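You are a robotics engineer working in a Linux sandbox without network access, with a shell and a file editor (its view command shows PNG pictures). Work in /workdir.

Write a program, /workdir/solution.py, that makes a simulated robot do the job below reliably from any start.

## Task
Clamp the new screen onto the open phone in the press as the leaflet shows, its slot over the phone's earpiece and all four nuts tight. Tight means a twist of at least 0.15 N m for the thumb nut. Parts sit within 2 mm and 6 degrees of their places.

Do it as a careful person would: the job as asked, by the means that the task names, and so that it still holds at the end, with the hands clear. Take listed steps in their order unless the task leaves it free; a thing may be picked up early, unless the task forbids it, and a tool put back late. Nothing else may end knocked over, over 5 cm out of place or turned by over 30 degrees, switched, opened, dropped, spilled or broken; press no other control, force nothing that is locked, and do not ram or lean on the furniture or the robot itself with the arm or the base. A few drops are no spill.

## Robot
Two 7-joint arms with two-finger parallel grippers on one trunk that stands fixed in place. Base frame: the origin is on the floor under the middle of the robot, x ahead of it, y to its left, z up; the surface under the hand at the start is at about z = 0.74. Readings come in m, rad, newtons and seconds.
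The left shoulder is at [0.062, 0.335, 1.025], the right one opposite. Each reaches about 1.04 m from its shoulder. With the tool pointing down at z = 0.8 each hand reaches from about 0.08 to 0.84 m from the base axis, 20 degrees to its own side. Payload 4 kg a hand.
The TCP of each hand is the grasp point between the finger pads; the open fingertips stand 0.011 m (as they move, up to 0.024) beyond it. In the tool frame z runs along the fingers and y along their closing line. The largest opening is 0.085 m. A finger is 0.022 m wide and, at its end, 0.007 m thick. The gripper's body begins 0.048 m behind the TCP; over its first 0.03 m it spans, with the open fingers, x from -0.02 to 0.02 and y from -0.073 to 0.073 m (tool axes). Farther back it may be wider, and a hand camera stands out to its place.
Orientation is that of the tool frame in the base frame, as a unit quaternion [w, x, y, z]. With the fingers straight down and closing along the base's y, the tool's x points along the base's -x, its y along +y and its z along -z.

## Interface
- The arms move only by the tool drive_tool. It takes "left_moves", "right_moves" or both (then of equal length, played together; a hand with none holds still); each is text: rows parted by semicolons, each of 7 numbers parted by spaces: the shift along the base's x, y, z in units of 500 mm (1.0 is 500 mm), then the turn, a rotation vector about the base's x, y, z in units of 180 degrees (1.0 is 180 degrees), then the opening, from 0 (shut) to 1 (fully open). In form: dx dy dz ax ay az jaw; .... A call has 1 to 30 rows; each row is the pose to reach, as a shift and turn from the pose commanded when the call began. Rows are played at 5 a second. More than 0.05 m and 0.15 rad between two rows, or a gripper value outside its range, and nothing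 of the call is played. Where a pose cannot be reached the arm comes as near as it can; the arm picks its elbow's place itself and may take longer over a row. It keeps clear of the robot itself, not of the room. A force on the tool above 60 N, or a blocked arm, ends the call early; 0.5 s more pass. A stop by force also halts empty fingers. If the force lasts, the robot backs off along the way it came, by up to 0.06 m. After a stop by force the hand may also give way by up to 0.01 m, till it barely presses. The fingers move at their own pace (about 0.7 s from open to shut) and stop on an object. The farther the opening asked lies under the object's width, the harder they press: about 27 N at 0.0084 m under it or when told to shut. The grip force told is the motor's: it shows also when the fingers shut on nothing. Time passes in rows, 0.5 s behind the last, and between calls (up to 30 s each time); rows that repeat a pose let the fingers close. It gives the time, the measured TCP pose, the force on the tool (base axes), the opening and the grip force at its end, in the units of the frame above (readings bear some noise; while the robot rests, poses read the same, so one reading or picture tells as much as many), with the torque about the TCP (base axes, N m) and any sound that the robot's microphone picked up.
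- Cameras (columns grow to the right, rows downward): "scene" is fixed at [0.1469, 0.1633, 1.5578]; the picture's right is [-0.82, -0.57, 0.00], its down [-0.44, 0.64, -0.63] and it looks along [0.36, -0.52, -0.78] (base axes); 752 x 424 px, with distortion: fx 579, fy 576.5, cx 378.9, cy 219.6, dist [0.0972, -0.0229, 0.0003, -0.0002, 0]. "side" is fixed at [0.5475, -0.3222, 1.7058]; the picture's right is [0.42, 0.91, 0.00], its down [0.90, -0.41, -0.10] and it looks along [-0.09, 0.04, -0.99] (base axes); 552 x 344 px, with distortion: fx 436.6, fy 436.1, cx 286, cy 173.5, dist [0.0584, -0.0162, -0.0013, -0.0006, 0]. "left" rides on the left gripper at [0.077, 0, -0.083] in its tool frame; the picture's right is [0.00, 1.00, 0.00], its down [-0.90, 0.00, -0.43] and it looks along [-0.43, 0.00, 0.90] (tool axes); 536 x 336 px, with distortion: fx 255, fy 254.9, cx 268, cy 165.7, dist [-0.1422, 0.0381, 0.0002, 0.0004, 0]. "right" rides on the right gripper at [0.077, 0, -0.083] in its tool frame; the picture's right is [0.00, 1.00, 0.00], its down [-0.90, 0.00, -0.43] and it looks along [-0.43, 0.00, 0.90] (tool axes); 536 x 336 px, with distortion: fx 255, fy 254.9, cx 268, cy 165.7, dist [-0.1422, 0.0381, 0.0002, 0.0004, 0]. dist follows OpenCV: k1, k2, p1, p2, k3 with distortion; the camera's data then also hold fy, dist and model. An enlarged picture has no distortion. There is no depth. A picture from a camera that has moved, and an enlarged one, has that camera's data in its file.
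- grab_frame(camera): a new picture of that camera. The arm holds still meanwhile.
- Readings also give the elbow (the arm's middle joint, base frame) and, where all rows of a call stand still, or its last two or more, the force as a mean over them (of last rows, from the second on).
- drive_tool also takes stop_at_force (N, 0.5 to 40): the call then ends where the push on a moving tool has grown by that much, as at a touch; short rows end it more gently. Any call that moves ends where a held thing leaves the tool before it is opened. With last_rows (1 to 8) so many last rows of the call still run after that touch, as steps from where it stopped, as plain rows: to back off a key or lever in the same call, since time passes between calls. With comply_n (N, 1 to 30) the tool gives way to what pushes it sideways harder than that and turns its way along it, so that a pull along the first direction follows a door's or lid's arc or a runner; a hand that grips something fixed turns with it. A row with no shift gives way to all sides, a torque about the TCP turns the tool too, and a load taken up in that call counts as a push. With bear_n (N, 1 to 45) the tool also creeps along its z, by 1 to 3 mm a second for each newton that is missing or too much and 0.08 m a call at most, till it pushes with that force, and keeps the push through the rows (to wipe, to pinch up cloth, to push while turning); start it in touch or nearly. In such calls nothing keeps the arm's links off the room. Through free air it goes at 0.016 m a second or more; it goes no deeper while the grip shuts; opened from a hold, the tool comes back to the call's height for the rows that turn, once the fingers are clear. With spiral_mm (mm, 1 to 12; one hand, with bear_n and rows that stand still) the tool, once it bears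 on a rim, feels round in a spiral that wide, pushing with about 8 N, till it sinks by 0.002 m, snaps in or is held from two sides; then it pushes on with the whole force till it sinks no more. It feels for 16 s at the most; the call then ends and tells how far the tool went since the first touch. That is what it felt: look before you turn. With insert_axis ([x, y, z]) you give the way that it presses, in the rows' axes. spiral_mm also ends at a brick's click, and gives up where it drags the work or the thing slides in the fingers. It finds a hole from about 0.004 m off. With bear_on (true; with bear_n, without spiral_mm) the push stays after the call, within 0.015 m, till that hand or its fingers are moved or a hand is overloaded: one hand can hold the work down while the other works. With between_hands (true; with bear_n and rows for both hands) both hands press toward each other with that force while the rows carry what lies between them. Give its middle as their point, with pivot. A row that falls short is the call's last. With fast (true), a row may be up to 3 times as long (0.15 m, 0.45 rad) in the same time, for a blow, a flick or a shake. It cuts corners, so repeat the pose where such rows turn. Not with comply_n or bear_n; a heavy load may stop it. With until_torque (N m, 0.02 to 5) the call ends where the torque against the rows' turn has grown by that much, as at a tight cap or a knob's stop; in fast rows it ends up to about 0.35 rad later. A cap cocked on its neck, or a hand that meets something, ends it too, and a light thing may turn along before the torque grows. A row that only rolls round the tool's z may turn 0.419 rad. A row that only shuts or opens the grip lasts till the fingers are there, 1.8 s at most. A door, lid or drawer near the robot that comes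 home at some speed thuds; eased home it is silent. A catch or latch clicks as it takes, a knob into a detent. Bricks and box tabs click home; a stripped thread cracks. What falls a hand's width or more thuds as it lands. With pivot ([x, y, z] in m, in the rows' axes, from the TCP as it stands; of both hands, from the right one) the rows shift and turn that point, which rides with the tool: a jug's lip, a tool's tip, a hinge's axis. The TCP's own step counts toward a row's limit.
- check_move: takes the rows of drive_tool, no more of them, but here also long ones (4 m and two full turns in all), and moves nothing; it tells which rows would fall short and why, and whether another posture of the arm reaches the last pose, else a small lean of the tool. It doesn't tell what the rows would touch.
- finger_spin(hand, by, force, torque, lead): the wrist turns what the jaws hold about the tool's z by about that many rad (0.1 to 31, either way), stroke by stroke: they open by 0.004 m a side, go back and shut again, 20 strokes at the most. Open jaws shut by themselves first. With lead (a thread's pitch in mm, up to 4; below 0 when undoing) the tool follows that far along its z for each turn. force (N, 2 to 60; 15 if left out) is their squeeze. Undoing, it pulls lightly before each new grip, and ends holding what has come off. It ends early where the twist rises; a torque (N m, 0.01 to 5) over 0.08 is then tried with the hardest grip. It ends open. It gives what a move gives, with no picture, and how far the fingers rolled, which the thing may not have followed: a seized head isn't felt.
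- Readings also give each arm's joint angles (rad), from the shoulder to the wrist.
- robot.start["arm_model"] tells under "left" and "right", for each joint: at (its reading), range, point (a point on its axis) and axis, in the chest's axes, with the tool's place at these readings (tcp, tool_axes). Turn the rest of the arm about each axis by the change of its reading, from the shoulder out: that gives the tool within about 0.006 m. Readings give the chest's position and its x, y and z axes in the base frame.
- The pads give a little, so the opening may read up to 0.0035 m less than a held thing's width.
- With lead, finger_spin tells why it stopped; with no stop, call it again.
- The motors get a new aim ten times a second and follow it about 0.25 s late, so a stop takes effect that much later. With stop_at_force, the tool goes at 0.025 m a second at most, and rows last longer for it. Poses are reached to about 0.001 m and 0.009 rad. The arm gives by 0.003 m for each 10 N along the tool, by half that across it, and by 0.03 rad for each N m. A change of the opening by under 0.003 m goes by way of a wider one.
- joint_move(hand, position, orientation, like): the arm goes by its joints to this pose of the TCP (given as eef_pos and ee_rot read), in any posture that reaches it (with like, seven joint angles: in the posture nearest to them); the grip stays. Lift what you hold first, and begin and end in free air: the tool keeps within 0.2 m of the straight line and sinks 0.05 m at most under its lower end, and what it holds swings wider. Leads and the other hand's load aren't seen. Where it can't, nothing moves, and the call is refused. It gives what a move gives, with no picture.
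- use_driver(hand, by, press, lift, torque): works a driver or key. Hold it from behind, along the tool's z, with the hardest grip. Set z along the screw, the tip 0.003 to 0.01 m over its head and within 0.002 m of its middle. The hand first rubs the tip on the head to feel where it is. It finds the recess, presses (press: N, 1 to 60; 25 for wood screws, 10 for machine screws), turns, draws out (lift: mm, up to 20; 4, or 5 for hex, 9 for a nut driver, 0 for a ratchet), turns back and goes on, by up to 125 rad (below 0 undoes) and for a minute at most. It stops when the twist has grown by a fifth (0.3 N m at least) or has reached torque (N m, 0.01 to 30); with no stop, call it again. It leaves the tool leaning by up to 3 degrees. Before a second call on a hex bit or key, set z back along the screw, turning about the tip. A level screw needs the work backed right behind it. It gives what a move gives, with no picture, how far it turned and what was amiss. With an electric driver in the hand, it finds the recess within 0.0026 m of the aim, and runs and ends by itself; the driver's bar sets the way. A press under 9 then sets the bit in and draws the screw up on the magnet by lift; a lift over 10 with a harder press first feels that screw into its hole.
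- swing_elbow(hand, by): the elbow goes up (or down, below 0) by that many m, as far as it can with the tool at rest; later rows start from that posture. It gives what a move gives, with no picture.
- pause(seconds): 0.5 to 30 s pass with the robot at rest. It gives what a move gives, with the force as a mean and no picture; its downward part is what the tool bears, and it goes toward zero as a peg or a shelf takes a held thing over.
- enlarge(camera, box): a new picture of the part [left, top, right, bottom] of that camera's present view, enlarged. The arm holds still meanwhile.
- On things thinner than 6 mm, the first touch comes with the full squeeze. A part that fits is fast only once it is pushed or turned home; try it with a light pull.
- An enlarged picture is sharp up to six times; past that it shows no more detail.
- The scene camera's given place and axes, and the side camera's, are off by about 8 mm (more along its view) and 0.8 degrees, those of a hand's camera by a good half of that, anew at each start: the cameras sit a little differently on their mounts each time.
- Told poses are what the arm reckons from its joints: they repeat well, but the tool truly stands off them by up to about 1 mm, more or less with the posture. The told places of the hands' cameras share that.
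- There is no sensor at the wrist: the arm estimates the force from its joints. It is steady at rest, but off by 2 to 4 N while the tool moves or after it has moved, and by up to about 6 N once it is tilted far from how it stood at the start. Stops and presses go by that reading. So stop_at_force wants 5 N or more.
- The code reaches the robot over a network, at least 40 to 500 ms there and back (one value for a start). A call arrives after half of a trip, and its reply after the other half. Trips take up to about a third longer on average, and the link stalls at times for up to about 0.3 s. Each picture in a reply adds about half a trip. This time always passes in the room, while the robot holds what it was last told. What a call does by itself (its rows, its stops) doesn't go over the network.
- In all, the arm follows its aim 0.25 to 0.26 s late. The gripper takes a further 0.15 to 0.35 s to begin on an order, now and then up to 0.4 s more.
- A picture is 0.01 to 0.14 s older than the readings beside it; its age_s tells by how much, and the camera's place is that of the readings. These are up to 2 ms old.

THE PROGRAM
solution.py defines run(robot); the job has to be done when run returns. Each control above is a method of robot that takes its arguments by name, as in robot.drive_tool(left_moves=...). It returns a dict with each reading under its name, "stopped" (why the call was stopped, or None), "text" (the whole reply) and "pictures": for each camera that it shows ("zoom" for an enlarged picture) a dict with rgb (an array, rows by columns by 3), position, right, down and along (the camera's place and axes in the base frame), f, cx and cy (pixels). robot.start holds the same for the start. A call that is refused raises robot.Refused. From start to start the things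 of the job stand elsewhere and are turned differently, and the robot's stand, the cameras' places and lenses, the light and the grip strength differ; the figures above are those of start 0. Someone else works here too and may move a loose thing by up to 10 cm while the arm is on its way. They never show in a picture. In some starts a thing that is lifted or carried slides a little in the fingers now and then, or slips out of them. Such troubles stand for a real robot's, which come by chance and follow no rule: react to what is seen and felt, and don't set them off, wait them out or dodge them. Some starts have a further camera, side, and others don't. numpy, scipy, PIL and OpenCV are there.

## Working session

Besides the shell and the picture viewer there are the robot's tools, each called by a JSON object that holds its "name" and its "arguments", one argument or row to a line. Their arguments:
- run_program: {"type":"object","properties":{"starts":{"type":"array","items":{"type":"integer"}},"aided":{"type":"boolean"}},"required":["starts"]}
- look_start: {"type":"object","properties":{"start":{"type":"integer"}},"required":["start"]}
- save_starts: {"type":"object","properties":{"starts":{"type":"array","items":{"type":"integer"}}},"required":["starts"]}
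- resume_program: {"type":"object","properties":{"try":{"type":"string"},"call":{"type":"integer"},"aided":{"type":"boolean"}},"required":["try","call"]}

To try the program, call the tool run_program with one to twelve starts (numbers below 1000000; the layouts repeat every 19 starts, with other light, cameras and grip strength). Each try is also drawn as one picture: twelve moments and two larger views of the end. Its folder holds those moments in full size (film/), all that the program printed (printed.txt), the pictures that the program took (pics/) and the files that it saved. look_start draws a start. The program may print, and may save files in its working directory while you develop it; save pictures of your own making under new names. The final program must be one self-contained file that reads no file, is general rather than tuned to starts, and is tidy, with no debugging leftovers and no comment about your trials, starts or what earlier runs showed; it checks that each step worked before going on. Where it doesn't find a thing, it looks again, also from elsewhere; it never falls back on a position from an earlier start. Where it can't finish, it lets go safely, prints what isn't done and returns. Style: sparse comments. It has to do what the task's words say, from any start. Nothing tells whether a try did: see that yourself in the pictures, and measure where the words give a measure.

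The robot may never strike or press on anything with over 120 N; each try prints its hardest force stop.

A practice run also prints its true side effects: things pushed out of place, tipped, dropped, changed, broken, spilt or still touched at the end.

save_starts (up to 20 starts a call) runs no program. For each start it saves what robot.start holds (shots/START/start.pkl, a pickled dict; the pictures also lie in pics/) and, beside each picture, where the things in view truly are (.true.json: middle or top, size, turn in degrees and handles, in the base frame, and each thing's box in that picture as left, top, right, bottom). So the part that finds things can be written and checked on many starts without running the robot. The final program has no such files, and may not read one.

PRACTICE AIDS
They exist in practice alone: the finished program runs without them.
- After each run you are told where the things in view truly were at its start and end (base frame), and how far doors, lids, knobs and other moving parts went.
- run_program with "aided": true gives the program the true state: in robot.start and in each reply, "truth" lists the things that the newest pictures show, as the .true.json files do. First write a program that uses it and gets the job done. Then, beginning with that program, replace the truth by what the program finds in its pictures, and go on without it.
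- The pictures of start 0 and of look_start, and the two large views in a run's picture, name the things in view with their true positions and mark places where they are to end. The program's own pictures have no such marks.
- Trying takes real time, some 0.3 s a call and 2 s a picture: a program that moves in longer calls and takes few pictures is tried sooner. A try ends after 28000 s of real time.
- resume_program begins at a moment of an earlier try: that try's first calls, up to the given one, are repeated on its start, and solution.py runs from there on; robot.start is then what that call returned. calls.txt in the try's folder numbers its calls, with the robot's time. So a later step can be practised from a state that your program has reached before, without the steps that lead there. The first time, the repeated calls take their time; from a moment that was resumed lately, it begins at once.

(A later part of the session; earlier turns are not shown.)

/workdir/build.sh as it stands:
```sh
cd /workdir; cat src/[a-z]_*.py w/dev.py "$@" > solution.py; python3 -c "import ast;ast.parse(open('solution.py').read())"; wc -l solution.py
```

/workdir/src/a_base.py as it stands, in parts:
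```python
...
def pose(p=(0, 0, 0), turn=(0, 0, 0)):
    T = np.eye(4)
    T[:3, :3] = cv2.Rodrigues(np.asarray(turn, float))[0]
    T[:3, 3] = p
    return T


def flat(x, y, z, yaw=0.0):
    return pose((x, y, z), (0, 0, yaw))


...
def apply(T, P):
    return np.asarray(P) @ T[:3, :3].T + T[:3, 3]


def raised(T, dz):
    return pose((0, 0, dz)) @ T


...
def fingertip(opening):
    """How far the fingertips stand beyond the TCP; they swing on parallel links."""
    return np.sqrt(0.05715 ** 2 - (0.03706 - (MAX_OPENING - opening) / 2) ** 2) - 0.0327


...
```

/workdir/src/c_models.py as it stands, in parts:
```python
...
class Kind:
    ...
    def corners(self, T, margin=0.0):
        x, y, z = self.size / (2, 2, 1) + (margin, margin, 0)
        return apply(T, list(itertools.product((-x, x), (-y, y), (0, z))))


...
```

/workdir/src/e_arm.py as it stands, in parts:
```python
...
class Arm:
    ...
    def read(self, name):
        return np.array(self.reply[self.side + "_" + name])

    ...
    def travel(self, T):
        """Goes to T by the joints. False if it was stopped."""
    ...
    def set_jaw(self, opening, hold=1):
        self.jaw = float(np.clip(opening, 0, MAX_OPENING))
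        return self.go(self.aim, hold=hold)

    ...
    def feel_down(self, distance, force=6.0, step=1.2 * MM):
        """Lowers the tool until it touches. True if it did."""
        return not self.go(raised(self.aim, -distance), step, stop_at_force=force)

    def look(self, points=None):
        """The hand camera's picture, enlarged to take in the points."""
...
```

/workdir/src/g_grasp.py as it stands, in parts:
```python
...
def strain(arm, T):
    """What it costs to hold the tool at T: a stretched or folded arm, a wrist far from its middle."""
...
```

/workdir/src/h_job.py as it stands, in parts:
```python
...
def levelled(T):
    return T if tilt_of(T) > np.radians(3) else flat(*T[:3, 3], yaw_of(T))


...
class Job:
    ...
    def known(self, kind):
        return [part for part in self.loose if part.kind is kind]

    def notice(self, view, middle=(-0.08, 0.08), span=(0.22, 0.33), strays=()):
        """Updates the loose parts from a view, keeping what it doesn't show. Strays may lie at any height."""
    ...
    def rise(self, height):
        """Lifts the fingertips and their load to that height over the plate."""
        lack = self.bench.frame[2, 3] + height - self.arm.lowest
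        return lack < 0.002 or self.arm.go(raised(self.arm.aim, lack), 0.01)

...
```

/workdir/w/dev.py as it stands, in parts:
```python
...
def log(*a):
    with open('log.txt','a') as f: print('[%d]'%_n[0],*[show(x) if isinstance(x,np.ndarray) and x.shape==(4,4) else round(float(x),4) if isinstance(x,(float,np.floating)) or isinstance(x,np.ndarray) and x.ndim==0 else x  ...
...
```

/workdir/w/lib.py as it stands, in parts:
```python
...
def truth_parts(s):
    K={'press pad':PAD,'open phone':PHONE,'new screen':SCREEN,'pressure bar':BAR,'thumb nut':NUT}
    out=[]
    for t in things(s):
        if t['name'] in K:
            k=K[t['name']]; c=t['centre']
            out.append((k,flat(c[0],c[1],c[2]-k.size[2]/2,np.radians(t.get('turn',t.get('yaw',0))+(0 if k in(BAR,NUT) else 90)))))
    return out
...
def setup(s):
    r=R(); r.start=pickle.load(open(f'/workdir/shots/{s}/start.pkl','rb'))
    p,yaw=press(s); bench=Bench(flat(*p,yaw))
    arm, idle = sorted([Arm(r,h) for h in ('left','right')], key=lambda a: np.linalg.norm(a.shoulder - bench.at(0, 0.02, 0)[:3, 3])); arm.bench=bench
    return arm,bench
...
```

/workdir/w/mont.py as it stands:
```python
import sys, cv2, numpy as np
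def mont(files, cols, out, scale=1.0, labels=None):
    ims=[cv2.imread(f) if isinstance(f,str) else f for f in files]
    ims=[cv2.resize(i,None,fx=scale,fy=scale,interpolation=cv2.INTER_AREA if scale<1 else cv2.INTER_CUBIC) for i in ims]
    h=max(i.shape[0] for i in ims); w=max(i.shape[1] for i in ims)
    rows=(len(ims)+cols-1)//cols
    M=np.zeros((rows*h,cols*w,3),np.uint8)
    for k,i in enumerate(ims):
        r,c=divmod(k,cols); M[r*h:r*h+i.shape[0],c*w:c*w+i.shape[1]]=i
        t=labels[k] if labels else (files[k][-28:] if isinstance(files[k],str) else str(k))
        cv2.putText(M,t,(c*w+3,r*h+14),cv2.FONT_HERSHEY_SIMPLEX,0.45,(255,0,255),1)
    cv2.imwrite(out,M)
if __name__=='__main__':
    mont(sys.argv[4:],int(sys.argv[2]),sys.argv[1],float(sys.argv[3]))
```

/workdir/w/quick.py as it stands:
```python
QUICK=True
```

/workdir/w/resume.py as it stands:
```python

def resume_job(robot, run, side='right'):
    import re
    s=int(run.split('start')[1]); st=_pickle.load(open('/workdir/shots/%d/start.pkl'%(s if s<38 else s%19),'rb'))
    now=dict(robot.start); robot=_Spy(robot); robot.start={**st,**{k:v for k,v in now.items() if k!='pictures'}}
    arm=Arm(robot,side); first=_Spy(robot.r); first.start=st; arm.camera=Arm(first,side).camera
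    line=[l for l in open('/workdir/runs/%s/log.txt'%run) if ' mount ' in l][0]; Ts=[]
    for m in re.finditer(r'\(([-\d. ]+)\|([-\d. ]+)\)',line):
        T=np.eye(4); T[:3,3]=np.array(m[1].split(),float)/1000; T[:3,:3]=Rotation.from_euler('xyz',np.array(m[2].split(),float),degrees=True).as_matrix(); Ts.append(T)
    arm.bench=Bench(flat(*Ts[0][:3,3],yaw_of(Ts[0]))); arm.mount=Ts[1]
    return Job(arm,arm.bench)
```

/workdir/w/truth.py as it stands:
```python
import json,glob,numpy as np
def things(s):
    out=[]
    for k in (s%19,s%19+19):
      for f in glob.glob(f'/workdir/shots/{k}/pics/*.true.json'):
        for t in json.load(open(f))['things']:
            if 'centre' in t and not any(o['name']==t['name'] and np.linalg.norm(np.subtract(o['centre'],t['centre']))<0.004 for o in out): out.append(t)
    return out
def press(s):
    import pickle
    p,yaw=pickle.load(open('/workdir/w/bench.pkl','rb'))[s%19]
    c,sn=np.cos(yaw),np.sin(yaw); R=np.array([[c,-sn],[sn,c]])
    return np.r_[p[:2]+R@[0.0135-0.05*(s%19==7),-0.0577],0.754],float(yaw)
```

View /workdir/w/a.png

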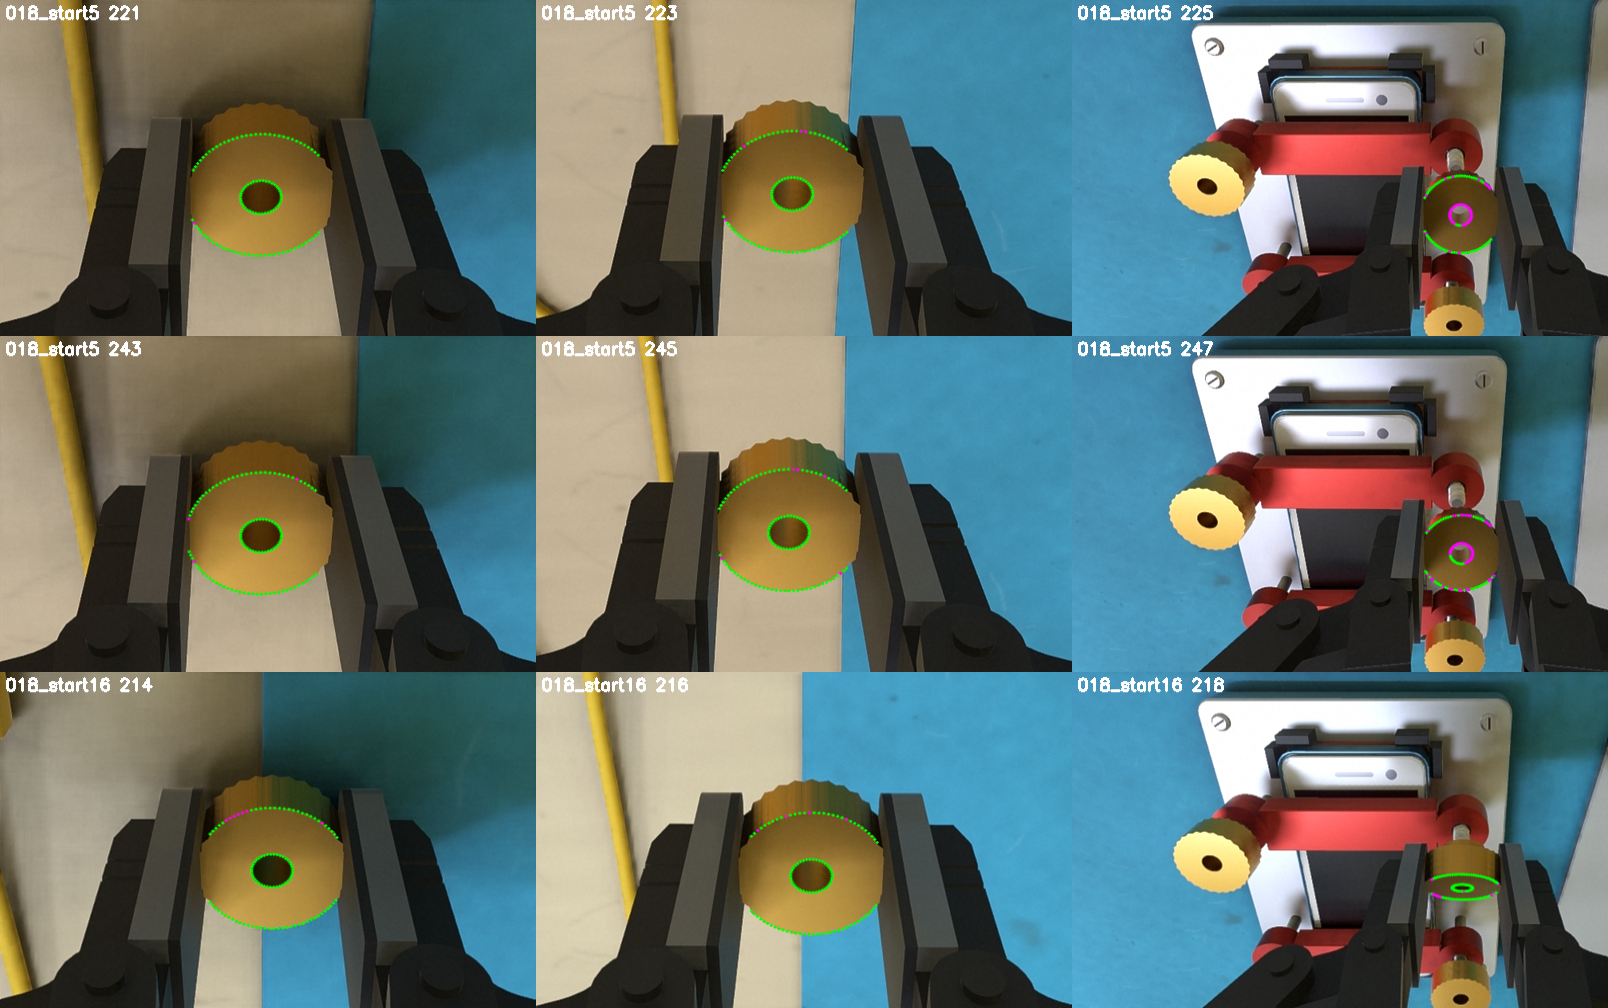

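```bash
cd /workdir && python3 - <<'E'
import cv2,numpy as np,glob
fs=['018_start16/pics/267_right.png','018_start16/pics/278_right.png']
ims=[cv2.imread('/workdir/runs/'+f) for f in fs]
cv2.imwrite('/workdir/w/b.png',np.hstack(ims))
E
```

```text
(no output)
```

View /workdir/w/b.png

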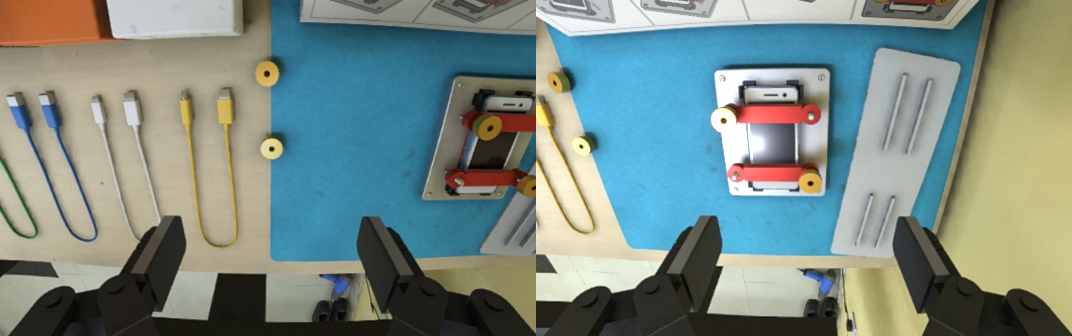

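```bash
cd /workdir && tail -8 runs/018_start11/log.txt | cut -c1-100; grep -A6 "install bar" runs/018_start11/log.txt | cut -c1-200 | tail -9; grep "seated" runs/018_start7/log.txt | head -3; cat > w/x2.py <<'E'
def truth(arm,name):
    r=arm.robot.grab_frame(camera='right'); T=r.get('truth'); T=T['things'] if isinstance(T,dict) else T
    return [(np.round(apply(inv(arm.bench.frame),t['centre'])*1000,1).tolist(),t['yaw']) for t in T if t['name'] in name]
def drag(job,kind,T,shift,force):
    arm=job.arm; op=0.4*kind.width
    P=min((T@flat(0,0,kind.size[2]+fingertip(op),y)@DOWN for y in (0,np.pi)),key=lambda P:strain(arm,P))
    job.rise(0.05); arm.set_jaw(op); arm.travel(raised(P,0.045)); arm.go(raised(P,0.004),0.005,stop_at_force=10)
    arm.feel_down(0.01,6); log('touch',arm.tips-T[2,3],arm.read('contact_force'),inv(P)@arm.tool)
    arm.go(pose(shift)@arm.aim,0.002,hold=2,bear_n=force); log('dragged',arm.reply['stopped'],inv(P)@arm.tool,arm.read('contact_force'))
    job.rise(0.06)
def run(robot):
    job=resume_job(robot,'018_start7'); arm=job.arm; b=job.bench
    log(truth(arm,('new screen','open phone')))
    place=b.at(0,0,SCREEN_LEVEL)
    for k in range(2):
        view=arm.look(SCREEN.corners(place,0.01)); T,agree=fit(SCREEN,[view],place,(2,2,1.5,.5,1,2)); log('screen',agree,inv(b.frame)@T)
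        drag(job,SCREEN,levelled(T),(0,0.003,0),7)
        log(truth(arm,('new screen','open phone')))
    view=arm.look(SCREEN.corners(place,0.01)); T,agree=fit(SCREEN,[view],place,(2,2,1.5,.5,1,2)); log('screen',agree,inv(b.frame)@T)
E
sh build.sh w/quick.py w/resume.py w/x2.py
```

```text
  File "solution.py", line 968, in approach
    self.make_room(part, place)
    ~~~~~~~~~~~~~~^^^^^^^^^^^^^
  File "solution.py", line 976, in make_room
    raise Trouble("there is no room to grip the %s" % part.kind.name)
<run_path>.Trouble: there is no room to grip the bar

[130] cpu 18.2505
[107]  hold 0.9889 (-0.2 0.4 26.5 | 180.0 -0.0 0.1) (-0.0 -0.4 -0.1 | -0.0 0.1 -0.1)
--
[127] install bar 240.6
[130]   notice bar [0.94, 0.94, 0.36] (32.6 80.5 -12.0 | 0.0 0.1 175.0)
[130]   notice nut [0.98, 0.98] (86.7 149.5 -12.0 | -0.0 -0.1 -0.0)
[130]  grasp None None None
[130] Traceback (most recent call last):
  File "solution.py", line 1239, in run
    try: _run(_Spy(robot)); print('finished')
[54]  seated 0.9688 (-0.3 0.1 -1.1 | -0.0 0.4 0.1)
[79]  seated 0.9474 (-0.5 -0.2 -0.4 | 0.0 0.1 -0.0)
[102]  seated 1.0 (-0.0 -1.4 0.6 | -0.3 0.2 -0.1)
1272 solution.py
```

{"name": "resume_program", "arguments": {
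  "try": "018_start7",
  "call": 102,
  "aided": true
}}

```text
start 7: the program ran to its end; ended at 223 s after 18 calls; force stops 0; side effects: none; picture: runs/019_start7/film.png
truly, at the start (base frame, m): press pad middle [0.493, -0.413, 0.755], turned -89.0 degrees; open phone middle [0.512, -0.139, 0.746], turned -85.0 degrees; new screen middle [0.645, -0.415, 0.754], turned -93.0 degrees; pressure bar middle [0.622, -0.1, 0.748], turned -78.0 degrees; pressure bar middle [0.69, -0.086, 0.748], turned -91.0 degrees; thumb nut middle [0.466, -0.254, 0.749], turned 82.0 degrees; thumb nut middle [0.515, -0.243, 0.749], turned 7.0 degrees; thumb nut middle [0.486, -0.328, 0.749], turned -121.0 degrees; thumb nut middle [0.515, 0.005, 0.748], turned 60.0 degrees; long parts mat middle [0.569, -0.414, 0.747], turned -91.0 degrees; yellow patch lead middle [0.538, 0.075, 0.742]; white patch lead middle [0.539, 0.183, 0.742]
truly, at the end (base frame, m): press pad middle [0.62, -0.255, 0.756], turned -90.0 degrees; open phone middle [0.62, -0.254, 0.762], turned -90.0 degrees; new screen middle [0.621, -0.254, 0.766], turned -90.0 degrees; pressure bar middle [0.622, -0.1, 0.748], turned -78.0 degrees; pressure bar middle [0.69, -0.086, 0.748], turned -91.0 degrees; thumb nut middle [0.466, -0.254, 0.749], turned 82.0 degrees; thumb nut middle [0.515, -0.243, 0.749], turned 7.0 degrees; thumb nut middle [0.486, -0.328, 0.749], turned -121.0 degrees; thumb nut middle [0.515, 0.005, 0.748], turned 60.0 degrees; long parts mat middle [0.569, -0.414, 0.747], turned -91.0 degrees; leaflet middle [0.839, -0.235, 0.875], turned -90.0 degrees; yellow usb plug middle [0.657, 0.053, 0.744], turned -90.0 degrees; yellow patch lead middle [0.538,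 0.075, 0.742]; yellow barrel plug middle [0.658, 0.097, 0.745], turned -90.0 degrees; white usb plug middle [0.657, 0.161, 0.744], turned -90.0 degrees; blue patch lead middle [0.538, 0.291, 0.743]
```

```bash
cd /workdir && cut -c1-200 runs/019_start7/log.txt; cat > w/x3.py <<'E'
def run(robot):
    job=resume_job(robot,'018_start11'); arm=job.arm; b=job.bench
    log(truth(arm,('pressure bar','thumb nut')))
    T=b.at(0.0326,0.0805,-0.012,np.radians(175))
    drag(job,BAR,T,(0,0.02,0),7)
    log(truth(arm,('pressure bar','thumb nut')))
    T=b.at(0.0867,0.1495,-0.012,0)
    drag(job,NUT,T,(-0.03,0.0,0),7)
    log(truth(arm,('pressure bar','thumb nut')))
E
sh build.sh w/quick.py w/resume.py w/x2.py w/x3.py
```

```text
[1] [([0.9, 1.2, 8.3], -90.0), ([0.9, 0.2, 13.3], -90.0)]
[2] screen 1.0 (-0.5 -1.6 11.6 | -0.3 0.2 -0.2)
[6] touch 0.0027 [0.6 0.7 1.1] (0.6 0.0 -0.4 | -0.1 0.0 0.0)
[7] dragged None (0.9 -1.8 0.6 | -0.1 0.2 0.0) [ 0.5 -1.3  6. ]
[9] [([0.9, 2.2, 8.3], -90.0), ([0.9, 2.2, 12.3], -90.0)]
[10] screen 1.0 (0.3 0.9 11.1 | -0.0 0.1 -0.0)
[14] touch 0.0023 [0.5 1.8 0.7] (0.4 0.3 0.0 | 0.0 0.0 0.2)
[15] dragged None (0.5 -0.6 0.4 | -0.3 0.1 0.3) [-1.7 -1.4  7. ]
[17] [([0.9, 2.2, 8.3], -90.0), ([1.9, 2.2, 12.3], -90.0)]
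[18] screen 1.0 (0.3 0.7 11.2 | -0.0 0.1 -0.1)
1281 solution.py
```

{"name": "resume_program", "arguments": {
  "try": "018_start11",
  "call": 130,
  "aided": true
}}

```text
start 11: the program ran to its end; ended at 273 s after 15 calls; force stops 0; side effects: none; picture: runs/020_start11/film.png
truly, at the start (base frame, m): press pad middle [0.435, -0.417, 0.755], turned -88.0 degrees; open phone middle [0.462, -0.13, 0.746], turned 119.0 degrees; new screen middle [0.587, -0.417, 0.754], turned -92.0 degrees; pressure bar middle [0.597, -0.028, 0.748], turned -154.0 degrees; pressure bar middle [0.602, -0.174, 0.748], turned 175.0 degrees; thumb nut middle [0.656, -0.105, 0.749], turned 129.0 degrees; thumb nut middle [0.434, -0.269, 0.749], turned -89.0 degrees; thumb nut middle [0.379, -0.264, 0.749], turned 39.0 degrees; thumb nut middle [0.459, -0.317, 0.749], turned 100.0 degrees; yellow patch lead middle [0.488, 0.075, 0.742]; yellow usb plug middle [0.607, 0.053, 0.744], turned -90.0 degrees; yellow barrel plug middle [0.608, 0.097, 0.745], turned -90.0 degrees; long parts mat middle [0.511, -0.417, 0.747], turned -90.0 degrees; white patch lead middle [0.489, 0.183, 0.742]
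truly, at the end (base frame, m): press pad middle [0.57, -0.255, 0.756], turned -90.0 degrees; open phone middle [0.57, -0.255, 0.762], turned -90.0 degrees; new screen middle [0.57, -0.255, 0.766], turned -90.0 degrees; pressure bar middle [0.604, -0.255, 0.773], turned -90.0 degrees; pressure bar middle [0.602, -0.175, 0.748], turned 175.0 degrees; thumb nut middle [0.627, -0.106, 0.749], turned 129.0 degrees; thumb nut middle [0.434, -0.269, 0.749], turned -89.0 degrees; thumb nut middle [0.379, -0.264, 0.749], turned 39.0 degrees; thumb nut middle [0.459, -0.317, 0.749], turned 100.0 degrees; yellow usb plug middle [0.607, 0.053, 0.744], turned -90.0 degrees; leaflet middle [0.789, -0.235, 0.875], turned -90.0 degrees; yellow barrel plug middle [0.608, 0.097, 0.745], turned -90.0 degrees; yellow patch lead middle [0.488, 0.075, 0.742]; white usb plug middle [0.607, 0.161, 0.744], turned -90.0 degrees; white usb-c plug middle [0.608, 0.205, 0.743], turned -90.0 degrees; white patch lead middle [0.489, 0.183, 0.742]
```

```bash
cd /workdir && cut -c1-300 runs/020_start11/log.txt
```

```text
[1] [([34.6, -0.3, 19.5], -90.0), ([32.7, 80.7, -5.5], 175.0), ([86.9, 149.6, -4.5], 129.0), ([-135.4, -14.0, -4.5], -89.0), ([-190.4, -8.9, -4.5], 39.0), ([-110.5, -62.0, -4.5], 100.0)]
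[5] touch 0.0119 [-2.3  0.4  1.3] (0.2 0.2 0.1 | -0.0 -0.1 -0.1)
[6] dragged None (0.0 -22.2 1.6 | 0.2 0.2 -0.1) [0.2 0.6 6. ]
[8] [([34.6, -0.3, 19.5], -90.0), ([32.7, 79.7, -5.5], 175.0), ([86.9, 149.6, -4.5], 129.0), ([-135.4, -14.0, -4.5], -89.0), ([-190.4, -8.9, -4.5], 39.0), ([-110.5, -62.0, -4.5], 100.0)]
[12] touch 0.0131 [-0.5 -0.8  0.9] (0.3 -0.7 -0.2 | -0.2 -0.2 -0.1)
[13] dragged None (-25.4 0.0 -0.2 | -0.0 0.6 -0.0) [ 3.3 -0.4  6. ]
[15] [([34.6, -0.3, 19.5], -90.0), ([32.7, 79.7, -5.5], 175.0), ([57.9, 148.7, -4.5], 129.0), ([-135.4, -14.0, -4.5], -89.0), ([-190.4, -8.9, -4.5], 39.0), ([-110.5, -62.0, -4.5], 100.0)]
```

```bash
cd /workdir && cat >> w/x3.py <<'E'
def drag(job,kind,T,shift,depth):
    arm=job.arm; op=0.4*kind.width
    P=min((T@flat(0,0,kind.size[2]+fingertip(op),y)@DOWN for y in (0,np.pi)),key=lambda P:strain(arm,P))
    job.rise(0.05); arm.set_jaw(op); arm.travel(raised(P,0.045)); arm.go(raised(P,0.004),0.005,stop_at_force=10)
    arm.feel_down(0.01,6); log('touch',arm.tips-T[2,3],arm.read('contact_force'),inv(P)@arm.tool)
    arm.go(raised(arm.aim,-depth),0.001,hold=2); log('pressed',inv(P)@arm.tool,arm.read('contact_force'))
    for k in range(3):
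        arm.go(pose(np.array(shift)/3)@arm.aim,0.002,hold=2); log('dragged',arm.reply['stopped'],inv(P)@arm.tool,arm.read('contact_force'))
    job.rise(0.06)
def run(robot):
    job=resume_job(robot,'018_start11'); arm=job.arm; b=job.bench
    T=b.at(0.0326,0.0805,-0.012,np.radians(175))
    drag(job,BAR,T,(0,0.02,0),0.003)
    log(truth(arm,('pressure bar',)))
    view=arm.look(); job.notice(view); T=min(job.known(BAR),key=lambda p:p.T[2,3]).T
    drag(job,BAR,T,(-0.02,0.0,0),0.003)
    log(truth(arm,('pressure bar',)))
E
sh build.sh w/quick.py w/resume.py w/x2.py w/x3.py
```

```text
1298 solution.py
```

{"name": "resume_program", "arguments": {
  "try": "018_start11",
  "call": 130,
  "aided": true
}}

```text
start 11: the program ran to its end; ended at 282 s after 21 calls; force stops 0; side effects: none; picture: runs/021_start11/film.png
truly, at the start (base frame, m): press pad middle [0.435, -0.417, 0.755], turned -88.0 degrees; open phone middle [0.462, -0.13, 0.746], turned 119.0 degrees; new screen middle [0.587, -0.417, 0.754], turned -92.0 degrees; pressure bar middle [0.597, -0.028, 0.748], turned -154.0 degrees; pressure bar middle [0.602, -0.174, 0.748], turned 175.0 degrees; thumb nut middle [0.656, -0.105, 0.749], turned 129.0 degrees; thumb nut middle [0.434, -0.269, 0.749], turned -89.0 degrees; thumb nut middle [0.379, -0.264, 0.749], turned 39.0 degrees; thumb nut middle [0.459, -0.317, 0.749], turned 100.0 degrees; yellow patch lead middle [0.488, 0.075, 0.742]; yellow usb plug middle [0.607, 0.053, 0.744], turned -90.0 degrees; yellow barrel plug middle [0.608, 0.097, 0.745], turned -90.0 degrees; long parts mat middle [0.511, -0.417, 0.747], turned -90.0 degrees; white patch lead middle [0.489, 0.183, 0.742]
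truly, at the end (base frame, m): press pad middle [0.57, -0.255, 0.756], turned -90.0 degrees; open phone middle [0.57, -0.255, 0.762], turned -90.0 degrees; new screen middle [0.57, -0.255, 0.766], turned -90.0 degrees; pressure bar middle [0.604, -0.255, 0.773], turned -90.0 degrees; pressure bar middle [0.602, -0.175, 0.748], turned 175.0 degrees; thumb nut middle [0.656, -0.105, 0.749], turned 129.0 degrees; thumb nut middle [0.434, -0.269, 0.749], turned -89.0 degrees; thumb nut middle [0.379, -0.264, 0.749], turned 39.0 degrees; thumb nut middle [0.459, -0.317, 0.749], turned 100.0 degrees; leaflet middle [0.789, -0.235, 0.875], turned -90.0 degrees; yellow usb plug middle [0.607, 0.053, 0.744], turned -90.0 degrees; long parts mat middle [0.511, -0.417, 0.747], turned -90.0 degrees; yellow patch lead middle [0.488, 0.075, 0.742]; yellow barrel plug middle [0.608, 0.097, 0.745], turned -90.0 degrees; white usb plug middle [0.607, 0.161, 0.744], turned -90.0 degrees; white patch lead middle [0.489, 0.183, 0.742]
```

```bash
cd /workdir && cut -c1-200 runs/021_start11/log.txt
```

```text
[4] touch 0.0119 [-2.3  0.7  1.1] (-0.1 -0.2 0.0 | -0.0 -0.2 -0.2)
[5] pressed (0.0 -0.3 0.0 | -0.0 -0.1 -0.2) [-3.8 -0.1  6.1]
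[6] dragged None (0.3 -4.6 0.1 | -0.3 0.0 -0.1) [-2.1 -4.3  5.2]
[7] dragged None (0.6 -11.0 -0.6 | -0.3 0.0 -0.1) [-0.8 -3.6  6.9]
[8] dragged None (-0.5 -21.5 1.2 | 0.1 0.1 -0.2) [1.5 1.3 4. ]
[10] [([34.6, -0.3, 19.5], -90.0), ([32.7, 79.7, -5.5], 175.0)]
[11]   notice pad []
[11]   notice phone []
[11]   notice screen [0.55] (-1.6 -3.7 6.4 | -2.1 -0.2 0.2)
[11]   notice bar [0.99, 0.25] (32.7 80.2 -12.0 | 0.0 0.0 175.0)
[11]   notice nut [0.97, 0.19] (86.9 149.3 -12.0 | 0.0 0.0 -0.0)
[15] touch 0.012 [-2.8 -0.8  0.6] (-0.1 -0.2 0.0 | -0.0 -0.1 -0.2)
[16] pressed (-0.1 -0.3 0.0 | -0.0 -0.1 -0.2) [-3.3 -1.2  5.8]
[17] dragged None (-3.5 0.1 -0.1 | 0.0 0.3 -0.2) [ 2.4 -0.9  3.1]
[18] dragged None (-10.9 1.1 -0.1 | 0.0 0.2 -0.2) [ 2.  -0.8  4.9]
[19] dragged None (-17.4 1.5 -0.2 | 0.1 0.2 -0.1) [ 1.3 -1.9  5.2]
[21] [([34.6, -0.3, 19.5], -90.0), ([32.7, 79.7, -5.5], 175.0)]
```

```bash
cd /workdir && cat > w/t9.py <<'E'
exec(open('/workdir/w/lib.py').read())
from scipy.spatial.distance import cdist
rows=[]
for s in range(19):
    arm,b=setup(s); P=truth_parts(s); O=[('press',apply(b.frame,PRESS.tops))]+[(k.name,apply(T,k.tops)) for k,T in P]
    for (i,(a,A)),(j,(c,C)) in itertools.combinations(enumerate(O),2):
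        d=cdist(A[:,:2],C[:,:2]).min()
        if d<0.022: rows.append((round(d*1000,1),s,a,c))
    if len(P)!=9: print('layout',s,len(P))
print(sorted(rows))
E
python3 w/t9.py | sed 's/np.float64//g'; grep -h "low look" runs/01[5-8]*/log.txt | awk '$4<0.5' | wc -l
```

```text
[((0.4), 0, 'press', 'bar'), ((0.4), 4, 'press', 'nut'), ((0.8), 8, 'press', 'nut'), ((1.2), 10, 'press', 'bar'), ((1.2), 18, 'press', 'bar'), ((1.5), 1, 'press', 'nut'), ((2.3), 13, 'press', 'nut'), ((3.5), 6, 'press', 'nut'), ((4.8), 11, 'press', 'bar'), ((7.2), 13, 'press', 'bar'), ((7.4), 5, 'press', 'bar'), ((8.0), 6, 'press', 'bar'), ((8.1), 8, 'press', 'phone'), ((11.2), 12, 'press', 'bar'), ((11.2), 18, 'press', 'phone'), ((11.8), 6, 'press', 'bar'), ((12.3), 4, 'press', 'bar'), ((12.5), 17, 'press', 'nut'), ((13.5), 3, 'press', 'nut'), ((13.7), 18, 'press', 'nut'), ((14.0), 1, 'press', 'bar'), ((15.5), 7, 'press', 'nut'), ((15.7), 17, 'press', 'bar'), ((16.2), 9, 'press', 'bar'), ((16.4), 9, 'press', 'bar'), ((16.5), 14, 'press', 'nut'), ((16.7), 0, 'press', 'bar'), ((16.8), 15, 'press', 'bar'), ((18.2), 14, 'press', 'bar'), ((18.7), 15, 'press', 'nut'), ((20.8), 4, 'phone', 'bar')]
4
```

```bash
cd /workdir && for r in runs/016_* runs/018_*; do echo -n "$(basename $r): "; grep -h "bar top" $r/log.txt | awk '{printf "%s ", $4}'; grep -A30 "install screen" $r/log.txt | grep -B100 -m1 "install bar" | grep seated | tail -1 | cut -d' ' -f4-; done
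```

```text
016_start0: 0.0251 0.0251 1.0 (0.1 0.6 0.0 | -0.1 0.0 -0.2)
016_start11: 1.0 (-0.4 0.0 -0.6 | 0.0 0.5 0.1)
016_start2: 0.0251 0.0252 1.0 (0.9 0.5 0.2 | -0.1 0.3 -0.3)
016_start4: 0.025 0.025 1.0 (-0.3 0.2 -0.7 | 0.0 0.2 0.4)
016_start8: 1.0 (0.2 0.3 -0.2 | 0.1 0.3 -0.3)
016_start9: 1.0 (0.0 -0.0 -0.4 | 0.1 -0.0 -0.0)
018_start1: 0.025 0.0252 1.0 (0.2 0.0 -0.3 | 0.1 0.3 0.3)
018_start11: 0.0251 1.0 (-0.3 0.2 -0.7 | 0.1 0.6 -0.0)
018_start13: 0.0252 0.0252 1.0 (0.1 0.2 -0.2 | 0.1 0.2 -0.2)
018_start14: 0.0251 0.0252 1.0 (0.5 -0.2 0.6 | -0.0 0.1 -0.3)
018_start15: 0.025 0.025 1.0 (0.3 0.7 0.3 | 0.1 0.1 0.0)
018_start16: 0.0251 0.0252 1.0 (0.4 -0.3 -0.0 | 0.0 0.0 0.0)
018_start17: 0.0253 0.025 1.0 (0.5 -0.2 0.3 | -0.0 -0.0 0.1)
018_start18: 0.0253 0.0249 1.0 (0.1 0.3 -0.1 | 0.0 0.1 -0.0)
018_start3: 0.0249 0.0248 1.0 (-0.3 0.4 -0.7 | 0.1 0.5 0.1)
018_start5: 0.0249 0.0249 1.0 (-0.5 0.6 0.4 | 0.0 -0.1 0.1)
018_start6: 0.0252 0.025 1.0 (0.2 0.5 -0.0 | 0.1 0.2 0.0)
018_start7: 0.0263 0.0261 1.0 (-0.0 -1.4 0.6 | -0.3 0.2 -0.1)
```

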